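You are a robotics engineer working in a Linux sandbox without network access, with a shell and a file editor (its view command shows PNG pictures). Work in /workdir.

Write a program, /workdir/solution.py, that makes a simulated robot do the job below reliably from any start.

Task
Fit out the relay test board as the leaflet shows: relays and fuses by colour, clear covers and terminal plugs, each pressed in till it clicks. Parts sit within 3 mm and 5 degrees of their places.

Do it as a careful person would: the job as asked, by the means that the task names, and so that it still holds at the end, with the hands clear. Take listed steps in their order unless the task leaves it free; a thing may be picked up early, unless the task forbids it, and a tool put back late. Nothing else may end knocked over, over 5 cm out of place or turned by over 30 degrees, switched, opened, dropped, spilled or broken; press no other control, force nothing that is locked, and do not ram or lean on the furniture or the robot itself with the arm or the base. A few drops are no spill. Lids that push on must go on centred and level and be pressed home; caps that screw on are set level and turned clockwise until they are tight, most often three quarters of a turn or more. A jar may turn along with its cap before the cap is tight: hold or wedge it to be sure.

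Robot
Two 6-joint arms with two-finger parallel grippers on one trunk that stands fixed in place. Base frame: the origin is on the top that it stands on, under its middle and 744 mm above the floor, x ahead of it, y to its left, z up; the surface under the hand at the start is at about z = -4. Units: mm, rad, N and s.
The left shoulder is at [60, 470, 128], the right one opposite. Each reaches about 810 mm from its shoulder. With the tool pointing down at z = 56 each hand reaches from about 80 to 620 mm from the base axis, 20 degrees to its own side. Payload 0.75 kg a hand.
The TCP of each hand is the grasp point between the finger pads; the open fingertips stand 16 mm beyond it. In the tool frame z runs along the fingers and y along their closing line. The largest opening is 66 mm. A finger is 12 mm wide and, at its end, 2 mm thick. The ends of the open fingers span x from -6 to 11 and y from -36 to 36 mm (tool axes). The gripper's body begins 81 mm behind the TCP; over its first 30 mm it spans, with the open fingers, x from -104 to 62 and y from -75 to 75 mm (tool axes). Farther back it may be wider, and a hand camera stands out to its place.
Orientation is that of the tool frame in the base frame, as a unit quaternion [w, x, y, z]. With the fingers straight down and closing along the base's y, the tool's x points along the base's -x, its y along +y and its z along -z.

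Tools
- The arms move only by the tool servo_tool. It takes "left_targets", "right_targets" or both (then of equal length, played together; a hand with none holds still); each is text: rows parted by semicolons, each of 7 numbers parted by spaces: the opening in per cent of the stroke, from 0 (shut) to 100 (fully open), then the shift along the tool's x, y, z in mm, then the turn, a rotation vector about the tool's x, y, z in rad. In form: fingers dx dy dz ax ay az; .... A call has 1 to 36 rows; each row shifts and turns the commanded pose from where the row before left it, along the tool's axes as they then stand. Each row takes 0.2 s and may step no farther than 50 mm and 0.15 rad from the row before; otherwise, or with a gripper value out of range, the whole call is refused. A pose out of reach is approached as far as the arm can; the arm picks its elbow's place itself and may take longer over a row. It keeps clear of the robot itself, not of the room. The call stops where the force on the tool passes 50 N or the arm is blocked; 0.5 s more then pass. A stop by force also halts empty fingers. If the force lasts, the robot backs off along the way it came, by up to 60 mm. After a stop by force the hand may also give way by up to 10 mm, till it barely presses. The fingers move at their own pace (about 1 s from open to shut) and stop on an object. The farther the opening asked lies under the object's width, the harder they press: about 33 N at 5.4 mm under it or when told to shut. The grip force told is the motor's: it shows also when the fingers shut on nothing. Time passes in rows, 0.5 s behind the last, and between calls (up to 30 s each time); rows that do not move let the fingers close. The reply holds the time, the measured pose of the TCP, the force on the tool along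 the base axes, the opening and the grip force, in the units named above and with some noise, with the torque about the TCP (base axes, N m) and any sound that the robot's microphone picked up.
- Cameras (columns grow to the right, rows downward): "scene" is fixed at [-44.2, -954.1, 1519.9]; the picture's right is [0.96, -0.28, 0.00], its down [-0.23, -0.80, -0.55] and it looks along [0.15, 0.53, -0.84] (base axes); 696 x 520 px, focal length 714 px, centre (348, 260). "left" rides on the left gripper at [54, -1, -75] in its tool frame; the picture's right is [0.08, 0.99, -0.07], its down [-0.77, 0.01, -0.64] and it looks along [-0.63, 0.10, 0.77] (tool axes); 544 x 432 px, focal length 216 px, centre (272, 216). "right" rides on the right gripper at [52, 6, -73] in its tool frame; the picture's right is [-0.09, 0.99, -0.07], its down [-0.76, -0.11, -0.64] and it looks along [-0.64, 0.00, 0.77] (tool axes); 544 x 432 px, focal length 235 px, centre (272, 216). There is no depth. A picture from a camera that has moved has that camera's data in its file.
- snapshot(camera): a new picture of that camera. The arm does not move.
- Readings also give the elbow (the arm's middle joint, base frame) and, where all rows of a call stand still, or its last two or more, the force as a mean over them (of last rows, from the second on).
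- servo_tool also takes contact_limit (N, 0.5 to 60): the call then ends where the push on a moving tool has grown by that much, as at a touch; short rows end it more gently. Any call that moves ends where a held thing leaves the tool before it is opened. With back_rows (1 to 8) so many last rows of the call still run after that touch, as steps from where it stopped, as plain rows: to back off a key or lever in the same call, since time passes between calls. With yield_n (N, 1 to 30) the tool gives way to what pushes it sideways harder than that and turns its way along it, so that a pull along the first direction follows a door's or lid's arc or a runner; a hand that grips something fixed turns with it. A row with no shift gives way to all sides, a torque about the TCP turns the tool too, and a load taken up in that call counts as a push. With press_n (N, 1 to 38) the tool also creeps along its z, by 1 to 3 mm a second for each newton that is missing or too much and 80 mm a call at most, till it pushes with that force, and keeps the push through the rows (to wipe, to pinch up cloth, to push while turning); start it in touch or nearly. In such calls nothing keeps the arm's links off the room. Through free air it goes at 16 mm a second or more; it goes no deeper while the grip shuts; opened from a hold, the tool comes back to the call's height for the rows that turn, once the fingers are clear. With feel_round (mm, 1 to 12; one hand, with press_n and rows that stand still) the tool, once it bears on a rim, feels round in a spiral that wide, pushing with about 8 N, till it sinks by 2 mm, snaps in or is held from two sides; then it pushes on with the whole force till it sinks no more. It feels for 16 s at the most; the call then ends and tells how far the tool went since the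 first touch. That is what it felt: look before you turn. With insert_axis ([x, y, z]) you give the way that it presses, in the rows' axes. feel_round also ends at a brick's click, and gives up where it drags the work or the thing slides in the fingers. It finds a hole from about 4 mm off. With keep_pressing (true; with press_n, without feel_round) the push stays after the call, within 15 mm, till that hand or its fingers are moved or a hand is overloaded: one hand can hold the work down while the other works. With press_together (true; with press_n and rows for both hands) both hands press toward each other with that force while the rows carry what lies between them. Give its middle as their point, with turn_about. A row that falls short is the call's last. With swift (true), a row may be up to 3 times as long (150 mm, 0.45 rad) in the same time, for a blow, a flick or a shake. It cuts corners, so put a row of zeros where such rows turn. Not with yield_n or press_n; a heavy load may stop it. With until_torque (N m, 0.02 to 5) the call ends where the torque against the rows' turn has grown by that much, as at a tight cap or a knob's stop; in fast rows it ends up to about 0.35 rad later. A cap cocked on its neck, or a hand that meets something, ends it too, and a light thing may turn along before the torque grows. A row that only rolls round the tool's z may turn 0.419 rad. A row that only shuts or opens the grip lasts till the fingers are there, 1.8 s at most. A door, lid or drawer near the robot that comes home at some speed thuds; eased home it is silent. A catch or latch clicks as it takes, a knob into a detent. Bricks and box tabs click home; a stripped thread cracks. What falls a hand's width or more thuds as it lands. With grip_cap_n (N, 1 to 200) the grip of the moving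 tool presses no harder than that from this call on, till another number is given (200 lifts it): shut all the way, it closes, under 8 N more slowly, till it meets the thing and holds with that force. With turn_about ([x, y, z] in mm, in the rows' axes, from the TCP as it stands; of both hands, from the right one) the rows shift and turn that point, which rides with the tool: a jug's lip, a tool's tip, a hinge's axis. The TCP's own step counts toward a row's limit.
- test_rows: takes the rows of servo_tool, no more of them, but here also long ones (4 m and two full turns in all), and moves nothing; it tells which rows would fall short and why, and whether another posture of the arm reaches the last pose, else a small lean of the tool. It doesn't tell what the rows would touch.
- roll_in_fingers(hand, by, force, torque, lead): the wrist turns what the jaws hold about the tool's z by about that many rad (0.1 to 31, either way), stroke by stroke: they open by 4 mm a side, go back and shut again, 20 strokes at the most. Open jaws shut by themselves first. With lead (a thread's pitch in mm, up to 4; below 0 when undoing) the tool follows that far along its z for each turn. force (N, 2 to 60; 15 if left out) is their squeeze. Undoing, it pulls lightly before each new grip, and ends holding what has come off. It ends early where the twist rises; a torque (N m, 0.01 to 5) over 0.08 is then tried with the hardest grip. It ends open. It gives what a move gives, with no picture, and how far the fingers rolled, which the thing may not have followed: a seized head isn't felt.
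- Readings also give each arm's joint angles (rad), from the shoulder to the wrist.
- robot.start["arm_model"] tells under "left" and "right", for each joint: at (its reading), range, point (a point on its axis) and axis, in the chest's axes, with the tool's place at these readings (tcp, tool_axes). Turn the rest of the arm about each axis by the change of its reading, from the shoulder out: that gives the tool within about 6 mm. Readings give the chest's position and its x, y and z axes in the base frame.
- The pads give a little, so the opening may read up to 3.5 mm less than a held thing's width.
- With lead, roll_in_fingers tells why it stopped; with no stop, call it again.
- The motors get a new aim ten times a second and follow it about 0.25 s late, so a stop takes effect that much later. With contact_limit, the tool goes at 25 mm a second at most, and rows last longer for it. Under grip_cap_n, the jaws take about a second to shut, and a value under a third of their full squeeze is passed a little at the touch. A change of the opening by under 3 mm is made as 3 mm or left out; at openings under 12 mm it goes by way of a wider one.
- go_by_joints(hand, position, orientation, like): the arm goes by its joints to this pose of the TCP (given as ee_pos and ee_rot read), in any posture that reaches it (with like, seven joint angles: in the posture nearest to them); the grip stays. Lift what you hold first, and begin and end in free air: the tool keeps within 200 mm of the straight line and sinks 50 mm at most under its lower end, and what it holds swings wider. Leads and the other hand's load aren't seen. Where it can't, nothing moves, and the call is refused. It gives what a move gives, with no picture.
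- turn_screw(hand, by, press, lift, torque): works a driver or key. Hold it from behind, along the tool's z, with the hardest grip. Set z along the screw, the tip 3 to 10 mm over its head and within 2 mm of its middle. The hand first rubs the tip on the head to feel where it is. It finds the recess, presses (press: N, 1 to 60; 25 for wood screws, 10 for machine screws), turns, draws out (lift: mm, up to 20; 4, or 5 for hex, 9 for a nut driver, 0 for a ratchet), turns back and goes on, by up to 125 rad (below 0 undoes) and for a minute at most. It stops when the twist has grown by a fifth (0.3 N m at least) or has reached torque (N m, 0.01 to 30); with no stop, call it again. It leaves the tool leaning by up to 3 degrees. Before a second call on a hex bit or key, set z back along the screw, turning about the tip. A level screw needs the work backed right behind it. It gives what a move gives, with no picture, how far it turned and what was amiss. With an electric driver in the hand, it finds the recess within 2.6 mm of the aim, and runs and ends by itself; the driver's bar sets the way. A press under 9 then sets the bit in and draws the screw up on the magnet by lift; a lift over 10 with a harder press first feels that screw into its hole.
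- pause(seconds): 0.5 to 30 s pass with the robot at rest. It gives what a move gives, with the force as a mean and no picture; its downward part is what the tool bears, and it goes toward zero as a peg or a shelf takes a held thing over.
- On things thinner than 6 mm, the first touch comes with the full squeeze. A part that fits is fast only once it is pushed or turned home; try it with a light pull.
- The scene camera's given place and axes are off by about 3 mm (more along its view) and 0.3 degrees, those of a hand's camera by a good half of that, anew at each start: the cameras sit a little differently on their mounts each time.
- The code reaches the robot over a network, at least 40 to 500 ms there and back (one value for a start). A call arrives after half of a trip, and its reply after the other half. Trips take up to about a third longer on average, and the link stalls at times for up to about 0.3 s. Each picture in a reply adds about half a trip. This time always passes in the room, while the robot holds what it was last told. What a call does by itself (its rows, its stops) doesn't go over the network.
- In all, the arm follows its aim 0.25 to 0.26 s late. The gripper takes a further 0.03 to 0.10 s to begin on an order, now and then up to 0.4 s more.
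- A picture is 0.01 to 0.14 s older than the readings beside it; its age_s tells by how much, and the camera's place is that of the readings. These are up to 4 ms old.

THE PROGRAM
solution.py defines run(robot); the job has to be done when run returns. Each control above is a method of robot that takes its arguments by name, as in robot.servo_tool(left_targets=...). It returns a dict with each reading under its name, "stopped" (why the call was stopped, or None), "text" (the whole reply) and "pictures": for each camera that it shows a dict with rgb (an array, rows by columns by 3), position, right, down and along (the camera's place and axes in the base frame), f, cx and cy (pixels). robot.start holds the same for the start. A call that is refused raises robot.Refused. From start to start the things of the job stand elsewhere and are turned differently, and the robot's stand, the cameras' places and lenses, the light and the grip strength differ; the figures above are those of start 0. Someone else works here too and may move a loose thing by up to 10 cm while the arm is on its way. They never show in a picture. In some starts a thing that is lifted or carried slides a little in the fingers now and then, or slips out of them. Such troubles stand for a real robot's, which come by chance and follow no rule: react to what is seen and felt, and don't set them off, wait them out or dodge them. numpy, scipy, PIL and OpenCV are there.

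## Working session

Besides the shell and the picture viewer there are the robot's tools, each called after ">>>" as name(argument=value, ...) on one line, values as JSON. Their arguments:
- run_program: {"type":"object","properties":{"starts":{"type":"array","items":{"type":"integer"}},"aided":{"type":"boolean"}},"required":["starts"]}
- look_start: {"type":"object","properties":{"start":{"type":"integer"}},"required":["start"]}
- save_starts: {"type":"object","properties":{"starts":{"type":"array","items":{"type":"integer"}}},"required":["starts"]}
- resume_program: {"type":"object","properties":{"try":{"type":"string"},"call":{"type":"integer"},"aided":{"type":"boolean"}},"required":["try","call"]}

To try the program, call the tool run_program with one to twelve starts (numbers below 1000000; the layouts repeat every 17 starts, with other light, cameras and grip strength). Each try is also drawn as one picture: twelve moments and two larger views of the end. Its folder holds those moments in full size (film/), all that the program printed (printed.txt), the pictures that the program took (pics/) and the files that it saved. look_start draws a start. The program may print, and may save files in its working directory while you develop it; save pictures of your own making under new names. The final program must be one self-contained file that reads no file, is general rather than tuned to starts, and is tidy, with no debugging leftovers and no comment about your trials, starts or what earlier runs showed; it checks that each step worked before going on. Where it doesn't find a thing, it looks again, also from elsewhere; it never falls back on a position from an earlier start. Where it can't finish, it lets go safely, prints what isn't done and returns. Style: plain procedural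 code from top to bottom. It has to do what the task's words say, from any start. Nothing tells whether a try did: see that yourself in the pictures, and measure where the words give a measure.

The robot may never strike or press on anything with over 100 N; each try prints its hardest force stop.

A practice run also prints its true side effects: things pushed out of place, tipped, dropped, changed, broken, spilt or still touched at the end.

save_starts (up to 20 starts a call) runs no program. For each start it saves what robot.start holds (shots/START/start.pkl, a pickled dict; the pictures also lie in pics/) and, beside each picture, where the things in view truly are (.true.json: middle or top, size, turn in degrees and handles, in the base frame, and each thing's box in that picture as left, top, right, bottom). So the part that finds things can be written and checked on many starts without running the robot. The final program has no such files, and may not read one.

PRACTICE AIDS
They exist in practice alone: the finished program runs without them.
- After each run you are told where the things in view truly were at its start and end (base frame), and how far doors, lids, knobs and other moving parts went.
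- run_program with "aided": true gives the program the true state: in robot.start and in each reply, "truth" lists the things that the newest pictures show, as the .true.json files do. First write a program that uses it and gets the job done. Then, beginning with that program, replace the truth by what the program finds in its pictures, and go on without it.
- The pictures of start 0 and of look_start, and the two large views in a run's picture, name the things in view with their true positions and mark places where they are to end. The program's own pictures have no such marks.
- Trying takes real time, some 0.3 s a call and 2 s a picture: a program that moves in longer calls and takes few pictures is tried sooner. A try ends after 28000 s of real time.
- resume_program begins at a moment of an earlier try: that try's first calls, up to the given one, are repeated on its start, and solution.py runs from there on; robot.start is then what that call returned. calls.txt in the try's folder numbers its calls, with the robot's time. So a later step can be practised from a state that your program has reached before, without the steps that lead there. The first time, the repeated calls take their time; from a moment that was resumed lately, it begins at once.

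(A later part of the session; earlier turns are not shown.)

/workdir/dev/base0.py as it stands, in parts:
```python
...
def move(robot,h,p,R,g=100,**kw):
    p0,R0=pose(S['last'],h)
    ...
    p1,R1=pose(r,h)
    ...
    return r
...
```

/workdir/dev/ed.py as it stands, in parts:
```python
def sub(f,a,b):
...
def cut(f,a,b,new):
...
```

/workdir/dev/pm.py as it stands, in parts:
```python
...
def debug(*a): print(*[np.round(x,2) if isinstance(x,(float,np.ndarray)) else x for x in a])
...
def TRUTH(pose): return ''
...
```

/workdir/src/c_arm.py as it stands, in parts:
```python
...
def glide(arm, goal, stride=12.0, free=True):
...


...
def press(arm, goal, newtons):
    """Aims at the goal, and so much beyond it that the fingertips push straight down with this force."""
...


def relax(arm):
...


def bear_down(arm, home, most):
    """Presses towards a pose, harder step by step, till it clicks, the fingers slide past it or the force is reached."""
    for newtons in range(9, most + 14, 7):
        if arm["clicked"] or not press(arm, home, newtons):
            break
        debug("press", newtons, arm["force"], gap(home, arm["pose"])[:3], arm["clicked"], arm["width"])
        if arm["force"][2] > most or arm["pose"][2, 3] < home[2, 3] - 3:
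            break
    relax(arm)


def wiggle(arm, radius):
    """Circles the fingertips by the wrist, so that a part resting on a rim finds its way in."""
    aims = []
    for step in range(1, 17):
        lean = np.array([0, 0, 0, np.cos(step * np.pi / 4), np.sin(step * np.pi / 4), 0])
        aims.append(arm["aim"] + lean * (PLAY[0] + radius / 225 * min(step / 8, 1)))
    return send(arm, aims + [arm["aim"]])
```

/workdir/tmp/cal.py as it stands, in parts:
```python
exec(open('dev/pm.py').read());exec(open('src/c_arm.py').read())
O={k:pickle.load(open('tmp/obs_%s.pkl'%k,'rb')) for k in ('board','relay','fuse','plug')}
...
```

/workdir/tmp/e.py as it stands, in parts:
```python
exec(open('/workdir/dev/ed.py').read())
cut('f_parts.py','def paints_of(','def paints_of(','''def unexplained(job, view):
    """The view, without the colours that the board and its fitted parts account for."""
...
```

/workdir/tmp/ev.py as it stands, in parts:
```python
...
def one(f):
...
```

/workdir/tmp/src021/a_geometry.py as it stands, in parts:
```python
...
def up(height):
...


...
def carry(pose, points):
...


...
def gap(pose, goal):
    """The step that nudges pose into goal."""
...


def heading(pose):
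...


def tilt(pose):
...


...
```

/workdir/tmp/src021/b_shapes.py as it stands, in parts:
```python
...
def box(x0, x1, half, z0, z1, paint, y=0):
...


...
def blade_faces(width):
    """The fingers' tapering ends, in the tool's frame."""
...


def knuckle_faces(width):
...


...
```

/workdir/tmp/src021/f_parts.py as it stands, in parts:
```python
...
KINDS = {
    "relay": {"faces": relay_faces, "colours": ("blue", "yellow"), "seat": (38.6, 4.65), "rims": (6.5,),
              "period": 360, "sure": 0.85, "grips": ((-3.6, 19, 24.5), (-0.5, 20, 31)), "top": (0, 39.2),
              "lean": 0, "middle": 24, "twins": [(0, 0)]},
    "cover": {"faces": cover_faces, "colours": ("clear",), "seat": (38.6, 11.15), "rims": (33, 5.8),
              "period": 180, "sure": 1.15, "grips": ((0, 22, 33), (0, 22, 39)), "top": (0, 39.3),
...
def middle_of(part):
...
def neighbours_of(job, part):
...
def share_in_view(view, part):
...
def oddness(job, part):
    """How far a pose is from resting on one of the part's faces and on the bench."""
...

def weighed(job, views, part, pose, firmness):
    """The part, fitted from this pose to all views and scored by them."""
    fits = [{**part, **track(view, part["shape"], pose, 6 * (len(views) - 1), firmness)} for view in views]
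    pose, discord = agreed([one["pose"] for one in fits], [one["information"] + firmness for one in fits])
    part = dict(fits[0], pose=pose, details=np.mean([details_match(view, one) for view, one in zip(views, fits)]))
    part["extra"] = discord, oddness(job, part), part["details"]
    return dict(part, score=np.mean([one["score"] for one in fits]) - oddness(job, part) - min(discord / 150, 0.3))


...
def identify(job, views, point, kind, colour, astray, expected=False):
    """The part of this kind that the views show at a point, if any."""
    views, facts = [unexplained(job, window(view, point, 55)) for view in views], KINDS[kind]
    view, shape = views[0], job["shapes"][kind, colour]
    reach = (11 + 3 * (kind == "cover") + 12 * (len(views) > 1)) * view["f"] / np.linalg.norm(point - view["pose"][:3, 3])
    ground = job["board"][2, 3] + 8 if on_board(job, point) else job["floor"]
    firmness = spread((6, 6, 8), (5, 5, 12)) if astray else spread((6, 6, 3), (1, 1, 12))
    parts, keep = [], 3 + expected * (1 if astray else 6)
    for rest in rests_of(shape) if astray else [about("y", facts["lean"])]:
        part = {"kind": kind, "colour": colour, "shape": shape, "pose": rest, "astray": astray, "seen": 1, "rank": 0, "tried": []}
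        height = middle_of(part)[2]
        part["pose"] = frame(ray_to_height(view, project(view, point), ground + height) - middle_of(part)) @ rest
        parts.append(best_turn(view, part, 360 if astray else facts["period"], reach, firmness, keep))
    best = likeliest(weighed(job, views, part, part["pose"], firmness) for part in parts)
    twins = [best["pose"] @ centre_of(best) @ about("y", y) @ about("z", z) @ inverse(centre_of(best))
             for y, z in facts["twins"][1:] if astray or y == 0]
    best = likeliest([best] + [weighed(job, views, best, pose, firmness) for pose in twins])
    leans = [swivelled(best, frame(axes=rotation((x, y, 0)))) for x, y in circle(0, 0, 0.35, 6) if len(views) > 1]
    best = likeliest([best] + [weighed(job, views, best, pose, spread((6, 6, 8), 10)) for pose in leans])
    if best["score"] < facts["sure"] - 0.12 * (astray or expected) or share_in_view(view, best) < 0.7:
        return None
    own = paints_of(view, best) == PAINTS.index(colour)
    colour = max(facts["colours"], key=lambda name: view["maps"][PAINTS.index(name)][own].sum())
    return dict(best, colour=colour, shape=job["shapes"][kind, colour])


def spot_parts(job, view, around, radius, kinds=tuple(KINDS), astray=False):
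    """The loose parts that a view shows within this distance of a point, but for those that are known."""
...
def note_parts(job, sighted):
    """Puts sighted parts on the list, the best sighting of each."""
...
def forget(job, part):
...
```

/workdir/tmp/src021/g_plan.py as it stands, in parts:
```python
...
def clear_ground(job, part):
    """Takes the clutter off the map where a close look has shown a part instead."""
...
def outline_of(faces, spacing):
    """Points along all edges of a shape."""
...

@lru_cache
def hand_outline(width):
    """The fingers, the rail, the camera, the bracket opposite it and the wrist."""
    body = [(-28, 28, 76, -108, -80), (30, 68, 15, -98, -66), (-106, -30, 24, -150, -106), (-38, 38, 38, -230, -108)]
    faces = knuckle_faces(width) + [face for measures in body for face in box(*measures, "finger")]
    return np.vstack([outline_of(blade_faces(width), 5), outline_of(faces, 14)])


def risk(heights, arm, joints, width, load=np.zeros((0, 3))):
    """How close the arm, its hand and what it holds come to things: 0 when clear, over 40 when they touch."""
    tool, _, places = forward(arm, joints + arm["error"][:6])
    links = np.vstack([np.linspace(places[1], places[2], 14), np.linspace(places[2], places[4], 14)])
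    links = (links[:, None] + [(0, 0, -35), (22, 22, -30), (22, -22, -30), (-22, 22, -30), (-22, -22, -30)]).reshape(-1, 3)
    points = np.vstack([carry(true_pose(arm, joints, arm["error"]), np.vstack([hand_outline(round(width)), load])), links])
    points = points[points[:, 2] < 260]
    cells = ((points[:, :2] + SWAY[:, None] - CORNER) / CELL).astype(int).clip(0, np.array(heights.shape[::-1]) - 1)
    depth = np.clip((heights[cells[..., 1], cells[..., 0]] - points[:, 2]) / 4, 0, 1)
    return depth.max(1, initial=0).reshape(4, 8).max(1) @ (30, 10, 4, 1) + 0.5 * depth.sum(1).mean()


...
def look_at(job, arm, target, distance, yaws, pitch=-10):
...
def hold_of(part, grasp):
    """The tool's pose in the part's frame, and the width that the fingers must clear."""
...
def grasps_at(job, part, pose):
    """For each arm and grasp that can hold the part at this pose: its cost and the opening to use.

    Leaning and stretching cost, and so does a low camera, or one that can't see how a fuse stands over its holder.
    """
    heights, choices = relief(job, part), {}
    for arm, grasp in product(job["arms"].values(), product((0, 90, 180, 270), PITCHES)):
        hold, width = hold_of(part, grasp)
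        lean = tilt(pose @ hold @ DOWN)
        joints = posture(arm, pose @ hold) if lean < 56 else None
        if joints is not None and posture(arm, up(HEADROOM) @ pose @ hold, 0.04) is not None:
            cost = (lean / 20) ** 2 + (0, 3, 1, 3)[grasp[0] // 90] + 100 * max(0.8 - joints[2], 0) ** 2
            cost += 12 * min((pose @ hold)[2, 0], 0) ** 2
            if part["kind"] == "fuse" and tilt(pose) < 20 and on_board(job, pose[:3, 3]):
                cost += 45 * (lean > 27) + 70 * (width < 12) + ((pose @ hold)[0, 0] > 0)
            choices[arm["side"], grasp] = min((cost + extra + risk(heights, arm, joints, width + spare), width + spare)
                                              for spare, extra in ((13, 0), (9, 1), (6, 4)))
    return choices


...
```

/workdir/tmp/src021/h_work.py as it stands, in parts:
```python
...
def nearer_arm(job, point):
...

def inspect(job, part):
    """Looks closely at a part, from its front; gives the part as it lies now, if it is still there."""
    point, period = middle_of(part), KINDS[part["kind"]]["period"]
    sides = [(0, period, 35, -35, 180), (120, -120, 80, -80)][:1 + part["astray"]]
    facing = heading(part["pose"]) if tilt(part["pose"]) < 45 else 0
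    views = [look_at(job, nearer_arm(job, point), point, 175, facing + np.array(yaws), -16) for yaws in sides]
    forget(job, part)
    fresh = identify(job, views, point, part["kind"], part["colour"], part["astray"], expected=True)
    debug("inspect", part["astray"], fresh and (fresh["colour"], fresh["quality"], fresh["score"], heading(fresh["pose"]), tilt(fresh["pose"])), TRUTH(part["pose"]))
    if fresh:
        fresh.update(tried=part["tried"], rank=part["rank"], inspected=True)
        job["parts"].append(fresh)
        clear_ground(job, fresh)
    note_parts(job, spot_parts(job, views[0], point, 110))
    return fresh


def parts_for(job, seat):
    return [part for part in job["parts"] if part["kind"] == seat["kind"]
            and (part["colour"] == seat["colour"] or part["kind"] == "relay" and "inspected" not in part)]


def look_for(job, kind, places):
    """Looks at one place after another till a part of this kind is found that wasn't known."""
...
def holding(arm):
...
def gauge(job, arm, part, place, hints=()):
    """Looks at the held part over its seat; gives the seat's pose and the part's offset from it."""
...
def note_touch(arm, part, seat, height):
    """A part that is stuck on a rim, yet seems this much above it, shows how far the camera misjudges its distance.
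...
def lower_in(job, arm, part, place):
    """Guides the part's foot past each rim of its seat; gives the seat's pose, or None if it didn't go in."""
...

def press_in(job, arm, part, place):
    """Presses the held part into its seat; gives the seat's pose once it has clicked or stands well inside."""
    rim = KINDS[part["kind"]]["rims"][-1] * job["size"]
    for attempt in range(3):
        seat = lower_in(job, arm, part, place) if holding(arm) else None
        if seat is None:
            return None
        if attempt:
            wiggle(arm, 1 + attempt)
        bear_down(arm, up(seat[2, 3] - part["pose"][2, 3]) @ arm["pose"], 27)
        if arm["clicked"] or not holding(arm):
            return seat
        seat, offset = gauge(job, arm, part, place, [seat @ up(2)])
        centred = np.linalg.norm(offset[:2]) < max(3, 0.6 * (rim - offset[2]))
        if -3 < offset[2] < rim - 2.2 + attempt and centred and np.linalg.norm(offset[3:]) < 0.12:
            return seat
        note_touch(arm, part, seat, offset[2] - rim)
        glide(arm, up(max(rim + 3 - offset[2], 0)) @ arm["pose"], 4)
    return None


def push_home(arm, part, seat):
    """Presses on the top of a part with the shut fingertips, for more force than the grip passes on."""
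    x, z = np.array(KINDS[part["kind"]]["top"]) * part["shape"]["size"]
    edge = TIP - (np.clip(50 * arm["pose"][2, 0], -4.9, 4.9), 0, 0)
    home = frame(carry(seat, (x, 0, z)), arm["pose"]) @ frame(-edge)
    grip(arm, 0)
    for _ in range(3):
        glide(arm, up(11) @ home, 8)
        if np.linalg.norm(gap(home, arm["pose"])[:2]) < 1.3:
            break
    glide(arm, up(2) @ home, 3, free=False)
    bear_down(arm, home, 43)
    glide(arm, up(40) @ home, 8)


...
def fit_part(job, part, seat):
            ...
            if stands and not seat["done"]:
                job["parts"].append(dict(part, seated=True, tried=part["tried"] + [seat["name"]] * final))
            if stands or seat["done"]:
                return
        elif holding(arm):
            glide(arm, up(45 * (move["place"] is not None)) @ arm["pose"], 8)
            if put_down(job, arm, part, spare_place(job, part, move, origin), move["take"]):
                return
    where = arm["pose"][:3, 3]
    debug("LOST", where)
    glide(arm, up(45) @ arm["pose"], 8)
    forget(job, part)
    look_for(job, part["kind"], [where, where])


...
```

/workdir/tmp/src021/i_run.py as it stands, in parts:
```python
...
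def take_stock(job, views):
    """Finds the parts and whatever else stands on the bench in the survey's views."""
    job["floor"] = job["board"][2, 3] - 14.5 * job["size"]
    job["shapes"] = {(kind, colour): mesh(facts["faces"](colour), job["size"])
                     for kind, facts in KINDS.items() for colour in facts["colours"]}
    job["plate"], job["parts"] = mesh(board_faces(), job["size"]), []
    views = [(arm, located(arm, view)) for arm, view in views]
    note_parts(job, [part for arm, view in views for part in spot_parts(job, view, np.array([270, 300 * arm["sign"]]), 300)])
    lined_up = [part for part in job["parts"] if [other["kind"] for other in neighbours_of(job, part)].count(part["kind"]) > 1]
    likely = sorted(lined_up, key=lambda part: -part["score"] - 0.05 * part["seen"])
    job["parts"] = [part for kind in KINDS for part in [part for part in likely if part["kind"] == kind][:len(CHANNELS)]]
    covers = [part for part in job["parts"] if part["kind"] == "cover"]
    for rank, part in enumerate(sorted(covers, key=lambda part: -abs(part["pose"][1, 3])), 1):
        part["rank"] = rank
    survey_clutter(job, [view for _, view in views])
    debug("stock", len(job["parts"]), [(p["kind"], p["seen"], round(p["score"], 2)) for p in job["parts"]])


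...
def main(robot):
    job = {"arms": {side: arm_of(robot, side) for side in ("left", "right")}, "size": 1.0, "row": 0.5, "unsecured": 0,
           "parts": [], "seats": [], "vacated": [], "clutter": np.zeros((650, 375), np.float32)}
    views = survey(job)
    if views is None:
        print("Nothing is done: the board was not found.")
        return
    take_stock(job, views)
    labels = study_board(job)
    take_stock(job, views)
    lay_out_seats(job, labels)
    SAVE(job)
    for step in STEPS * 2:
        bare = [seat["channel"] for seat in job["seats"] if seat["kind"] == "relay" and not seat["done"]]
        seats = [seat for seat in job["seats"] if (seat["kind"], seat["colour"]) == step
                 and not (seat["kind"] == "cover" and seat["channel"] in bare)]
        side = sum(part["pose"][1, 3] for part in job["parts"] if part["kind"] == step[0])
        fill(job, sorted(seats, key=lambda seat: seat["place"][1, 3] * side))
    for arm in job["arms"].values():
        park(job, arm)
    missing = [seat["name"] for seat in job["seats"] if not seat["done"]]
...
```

```bash
cd /workdir && cat > tmp/p1.py <<'EOF'
exec(open('/workdir/dev/ed.py').read())
cut('c_arm.py','    for newtons in range(9, most + 14, 7):','def wiggle','''    newtons = 9
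    while not arm["clicked"] and newtons < most + 14 and press(arm, home, newtons):
        debug("press", round(newtons), arm["force"], gap(home, arm["pose"])[:3], arm["clicked"], arm["width"])
        if arm["force"][2] > most or arm["pose"][2, 3] < home[2, 3] - 3:
            break
        newtons += min(7, most + 3 - arm["force"][2])
    relax(arm)


''')
cut('h_work.py','def press_in','def push_home','''def press_in(job, arm, part, place):
    """Presses the held part into its seat, and harder once it is seen to stand inside.

    Gives the seat's pose if the part has clicked or is inside.
    """
    rim = KINDS[part["kind"]]["rims"][-1] * job["size"]
    for attempt in range(3):
        seat = lower_in(job, arm, part, place) if holding(arm) else None
        if seat is None:
            return None
        if attempt:
            wiggle(arm, 1 + attempt)
        for most in (27, 42):
            bear_down(arm, up(seat[2, 3] - part["pose"][2, 3]) @ arm["pose"], most)
            if arm["clicked"] or not holding(arm):
                return seat
            seat, offset = gauge(job, arm, part, place, [seat @ up(2)])
            centred = np.linalg.norm(offset[:2]) < max(3, 0.6 * (rim - offset[2])) and np.linalg.norm(offset[3:]) < 0.12
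            if not (centred and -3 < offset[2] < 0.8 * rim + 0.7 * attempt):
                break
        else:
            return seat
        note_touch(arm, part, seat, offset[2] - rim)
        glide(arm, up(max(rim + 3 - offset[2], 0)) @ arm["pose"], 4)
    return None


''')
# sightings inside fitted parts
sub('f_parts.py','''    if best["score"] < facts["sure"] - 0.12 * (astray or expected) or share_in_view(view, best) < 0.7:
        return None
''','''    if best["score"] < facts["sure"] - 0.12 * (astray or expected) or share_in_view(view, best) < 0.7 or clashes(job, best):
        return None
''')
sub('f_parts.py','''def weighed(job''','''def clashes(job, part):
    """Whether a part would take up the room of a fitted one."""
    fitted = [dict(seat, pose=job["board"] @ seat["place"]) for seat in job["seats"]
              if seat["done"] and (part["kind"], seat["kind"]) != ("cover", "relay")]
    return any(np.linalg.norm(middle_of(part) - middle_of(other)) < 15 for other in fitted)


def weighed(job''')
sub('f_parts.py','''    part["extra"] = discord, oddness(job, part), part["details"]
''','')
# hand body
cut('g_plan.py','@lru_cache','def risk','''@lru_cache
def body_outline():
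    """The hand's rail, its camera, the bracket opposite that and the wrist."""
    body = [(-28, 28, 76, -108, -80), (30, 68, 15, -98, -66), (-106, -30, 24, -150, -99), (-38, 38, 38, -230, -108)]
    return outline_of([face for measures in body for face in box(*measures, "finger")], 14)


@lru_cache
def hand_outline(width):
    return np.vstack([outline_of(blade_faces(width), 5), outline_of(knuckle_faces(width), 14), body_outline()])


''')
sub('g_plan.py','''            cost += 12 * min((pose @ hold)[2, 0], 0) ** 2
''','''            cost += 12 * min((pose @ hold)[2, 0], 0) ** 2
            cost += np.clip(4 * (job["floor"] + 14 - carry(pose @ hold, body_outline())[:, 2].min()), 0, 80)
            cost += 40 * sum(np.linalg.norm(gap(failed, pose @ hold) * np.repeat((1, 60), 3)) < 15 for failed in job["failed"])
''')
sub('g_plan.py','''    Leaning and stretching cost, and so does a low camera, or one that can't see how a fuse stands over its holder.
''','''    Leaning and stretching cost, as do a hand as low as the trays' rims, a grasp that has failed here
    and one from which the camera can't see how a fuse stands over its holder.
''')
sub('h_work.py','''    where = arm["pose"][:3, 3]
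    debug("LOST", where)''','''    else:
        job["failed"].append(origin @ hold_of(part, move["grasp"])[0])
    where = arm["pose"][:3, 3]
    debug("LOST", where)''')
sub('i_run.py','''"parts": [], "seats": [], "vacated": [], "clutter"''','''"parts": [], "seats": [], "vacated": [], "failed": [], "clutter"''')
cut('i_run.py','    lined_up = [','    job["parts"] = [part for kind','''    lined_up = [part for part in job["parts"] if len(neighbours_of(job, part)) > 2]
    likely = sorted(lined_up, key=lambda part: -part["score"] - 0.05 * (part["seen"] + len(neighbours_of(job, part))))
''')
cut('h_work.py','def inspect','def parts_for','''def inspect(job, part):
    """Looks closely at a part from its front, and in doubt from a second side; gives the part as it lies now, if it is there."""
    point, facts = middle_of(part), KINDS[part["kind"]]
    arm, facing = nearer_arm(job, point), heading(part["pose"]) if tilt(part["pose"]) < 45 else 0
    views = [look_at(job, arm, point, 175, facing + np.array((0, facts["period"], 35, -35, 180)), -16)]
    fresh = None if part["astray"] else identify(job, views, point, part["kind"], part["colour"], False, expected=True)
    if part["astray"] or fresh and fresh["score"] < facts["sure"]:
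        views.append(look_at(job, arm, point, 175, facing + np.array((120, -120, 80, -80)), -16))
        other = identify(job, views, point, part["kind"], part["colour"], True, expected=True)
        debug("second", fresh and fresh["score"], other and (other["score"], tilt(other["pose"])))
        if not fresh or other and tilt(other["pose"]) > 30 and other["score"] > fresh["score"] + 0.1:
            fresh = other
    forget(job, part)
    debug("inspect", part["astray"], fresh and (fresh["colour"], fresh["quality"], fresh["score"], heading(fresh["pose"]), tilt(fresh["pose"])), TRUTH(part["pose"]))
    if fresh:
        fresh.update(tried=part["tried"], rank=part["rank"], inspected=True)
        job["parts"].append(fresh)
        clear_ground(job, fresh)
    note_parts(job, spot_parts(job, views[0], point, 110))
    return fresh


''')
EOF
python tmp/p1.py && python dev/build.py && python dev/names.py 2>&1 | grep -v unused; grep -n "extra" tmp/ev.py tmp/vb.py | head; sed -n '/^def fit_part/,/^def fill/p' src/h_work.py; python tmp/s1.py 020 2>&1 | cut -c1-200 | head -30
```

```text
tmp/ev.py:13:    return dict(f=f[7:10],kind=d['kind'],t=d['truth'] and d['truth']['tilt'],score=r['score'] if r else 0,tilt=tilt(r['pose']) if r else -99,pose=r and r['pose'],time=time.time()-t,board=on_board(job,d['point']),low=r and carry(r['pose'],r['shape']['corners'])[:,2].min()-job['floor'],yaw=r and d['truth'] and wrapped(heading(r['pose'])-d['truth']['yaw']-90,KINDS[d['kind']]['period']),extra=r and r.get('extra'))
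tmp/vb.py:6:    sh=mesh(KINDS[d['kind']]['faces'](d['colour']),size);print(i,d['run'],d['k'],r['t'],'%.0f %.2f'%(r['tilt'],r['score']),np.array(r['extra']),'low %.0f'%r['low'])
def fit_part(job, part, seat):
    """Takes the part to its seat, or to a place on the way there, and notes what has become of it."""
    move = plan_move(job, part, seat)
    if move is None:
        part["tried"] = part["tried"] + [seat["name"]]
        return
    arm, origin = move["arm"], part["pose"]
    if take(job, part, move):
        if part["kind"] in ("relay", "cover") and not part["astray"] and not part.get("seated"):
            job["vacated"].append(origin[:3, 3])
        pops = arm["sounds"].count(-1)
        if move["place"] is not None and insert(job, part, move):
            stands, final = check_seat(job, arm, dict(seat, place=move["place"])) is not None, move["rest"] is None
            seat["done"] = final and arm["clicked"] and (stands or arm["sounds"].count(-1) == pops)
            order = (part["rank"] == seat["channel"]) - (part["rank"] == 5 - seat["channel"])
            job["row"] += order * (2 if seat["done"] else -1)
            if stands and not seat["done"]:
                job["parts"].append(dict(part, seated=True, tried=part["tried"] + [seat["name"]] * final))
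            if stands or seat["done"]:
                return
        elif holding(arm):
            glide(arm, up(45 * (move["place"] is not None)) @ arm["pose"], 8)
            if put_down(job, arm, part, spare_place(job, part, move, origin), move["take"]):
                return
    else:
        job["failed"].append(origin @ hold_of(part, move["grasp"])[0])
    where = arm["pose"][:3, 3]
    debug("LOST", where)
    glide(arm, up(45) @ arm["pose"], 8)
    forget(job, part)
    look_for(job, part["kind"], [where, where])


def fill(job, seats):
016_start0 R0.60 L0.63 r 0.52 0.52 min 1.02 | c 0.84 0.87 min 1.70 | f 0.61 0.61 min 0.91 | p 0.59 0.64 min 1.19
016_start12 R0.60 L0.59 r 0.49 0.53 min 1.00 | c 0.73 0.86 min 1.48 | f 0.29 0.47 min 0.73 | p 0.56 0.59 min 1.12
016_start13 R0.58 L0.64 r 0.52 0.53 min 1.00 | c 0.79 0.80 min 1.47 | f 0.63 0.65 min 1.24 | p 0.60 0.62 min 1.19
016_start16 R0.58 L0.62 r 0.47 0.63 min 0.95 | c 0.75 0.94 min 1.65 | f 0.54 0.61 min 1.04 | p 0.57 0.63 min 1.17
016_start3 R0.55 L0.64 r 0.48 0.48 min 0.88 | c 0.89 0.96 min 1.50 | f 0.52 0.60 min 1.08 | p 0.46 0.58 min 1.02
016_start5 R0.60 L0.62 r 0.48 0.49 min 0.87 | c 0.78 0.96 min 1.71 | f 0.54 0.61 min 1.08 | p 0.55 0.61 min 1.09
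016_start7 R0.60 L0.58 r 0.49 0.50 min 0.97 | c 0.73 0.87 min 1.53 | f 0.46 0.60 min 1.03 | p 0.56 0.66 min 1.20
016_start8 R0.62 L0.63 r 0.49 0.52 min 0.86 | c 0.78 0.90 min 1.62 | f 0.60 0.65 min 1.10 | p 0.62 0.65 min 1.21
017_start1 R0.64 L0.57 r 0.47 0.46 min 0.92
017_start10 R0.58 L0.62 r 0.57 0.50 min 1.07
017_start11 R0.60 L0.64 r 0.56 0.52 min 0.93 | c 0.74 0.68 min 1.16 | f 0.52 0.62 min 1.10 | p 0.53 0.65 min 1.15
017_start14 R0.63 L0.66 r 0.52 0.47 min 0.99
017_start15 R0.55 L0.61 r 0.47 0.45 min 0.92
017_start17 R0.64 L0.65 r 0.50 0.44 min 0.94
017_start2 R0.59 L0.55 r 0.42 0.44 min 0.87
017_start3 R0.58 L0.66 r 0.50 0.35 min 0.85
017_start4 R0.59 L0.65 r 0.54 0.49 min 1.03
017_start6 R0.59 L0.67 r 0.58 0.45 min 1.02
017_start7 R0.62 L0.60 r 0.49 0.47 min 0.97
017_start9 R0.60 L0.68 r 0.56 0.56 min 1.05 | c 0.83 0.96 min 1.75 | f 0.51 0.66 min 0.95 | p 0.49 0.64 min 1.06
018_start17 R0.64 L0.66 r 0.53 0.50 min 0.99 | c 0.80 0.81 min 1.44 | f 0.56 0.61 min 1.15 | p 0.55 0.63 min 1.15
018_start18 R0.62 L0.66 r 0.54 0.54 min 1.00 | c 0.82 0.96 min 1.55 | f 0.43 0.52 min 0.88 | p 0.52 0.59 min 1.07
018_start19 R0.43 L0.66 r 0.55 0.54 min 1.03 | c 0.82 0.96 min 1.72 | f 0.37 0.55 min 0.85
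018_start20 R0.60 L0.67 r 0.59 0.53 min 1.06 | c 0.82 0.94 min 1.69 | f 0.58 0.68 min 1.23
018_start21 R0.58 L0.65 r 0.53 0.49 min 1.01 | c 0.80 0.89 min 1.44 | f 0.47 0.64 min 1.08 | p 0.49 0.64 min 1.10
018_start23 R0.58 L0.66 r 0.55 0.46 min 0.90 | c 0.84 0.96 min 1.75 | f 0.62 0.69 min 1.29 | p 0.55 0.64 min 1.18
018_start24 R0.63 L0.56 r 0.50 0.48 min 0.90 | c 0.83 0.94 min 1.66 | f 0.49 0.64 min 1.10 | p 0.48 0.64 min 1.10
018_start27 R0.66 L0.64 r 0.55 0.53 min 1.03 | c 0.82 0.89 min 1.32 | f 0.58 0.65 min 1.22
018_start3 R0.57 L0.67 r 0.52 0.45 min 0.94 | c 0.86 0.95 min 1.52 | f 0.51 0.62 min 1.03 | p 0.46 0.60 min 1.02
018_start31 R0.66 L0.64 r 0.52 0.43 min 0.86 | c 0.81 0.92 min 1.51 | f 0.54 0.65 min 1.14 | p 0.60 0.66 min 1.23
```

```bash
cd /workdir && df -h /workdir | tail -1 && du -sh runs
```

```text
/dev/vda        252G  8.7G   73G  11% /
5.6G	runs
```

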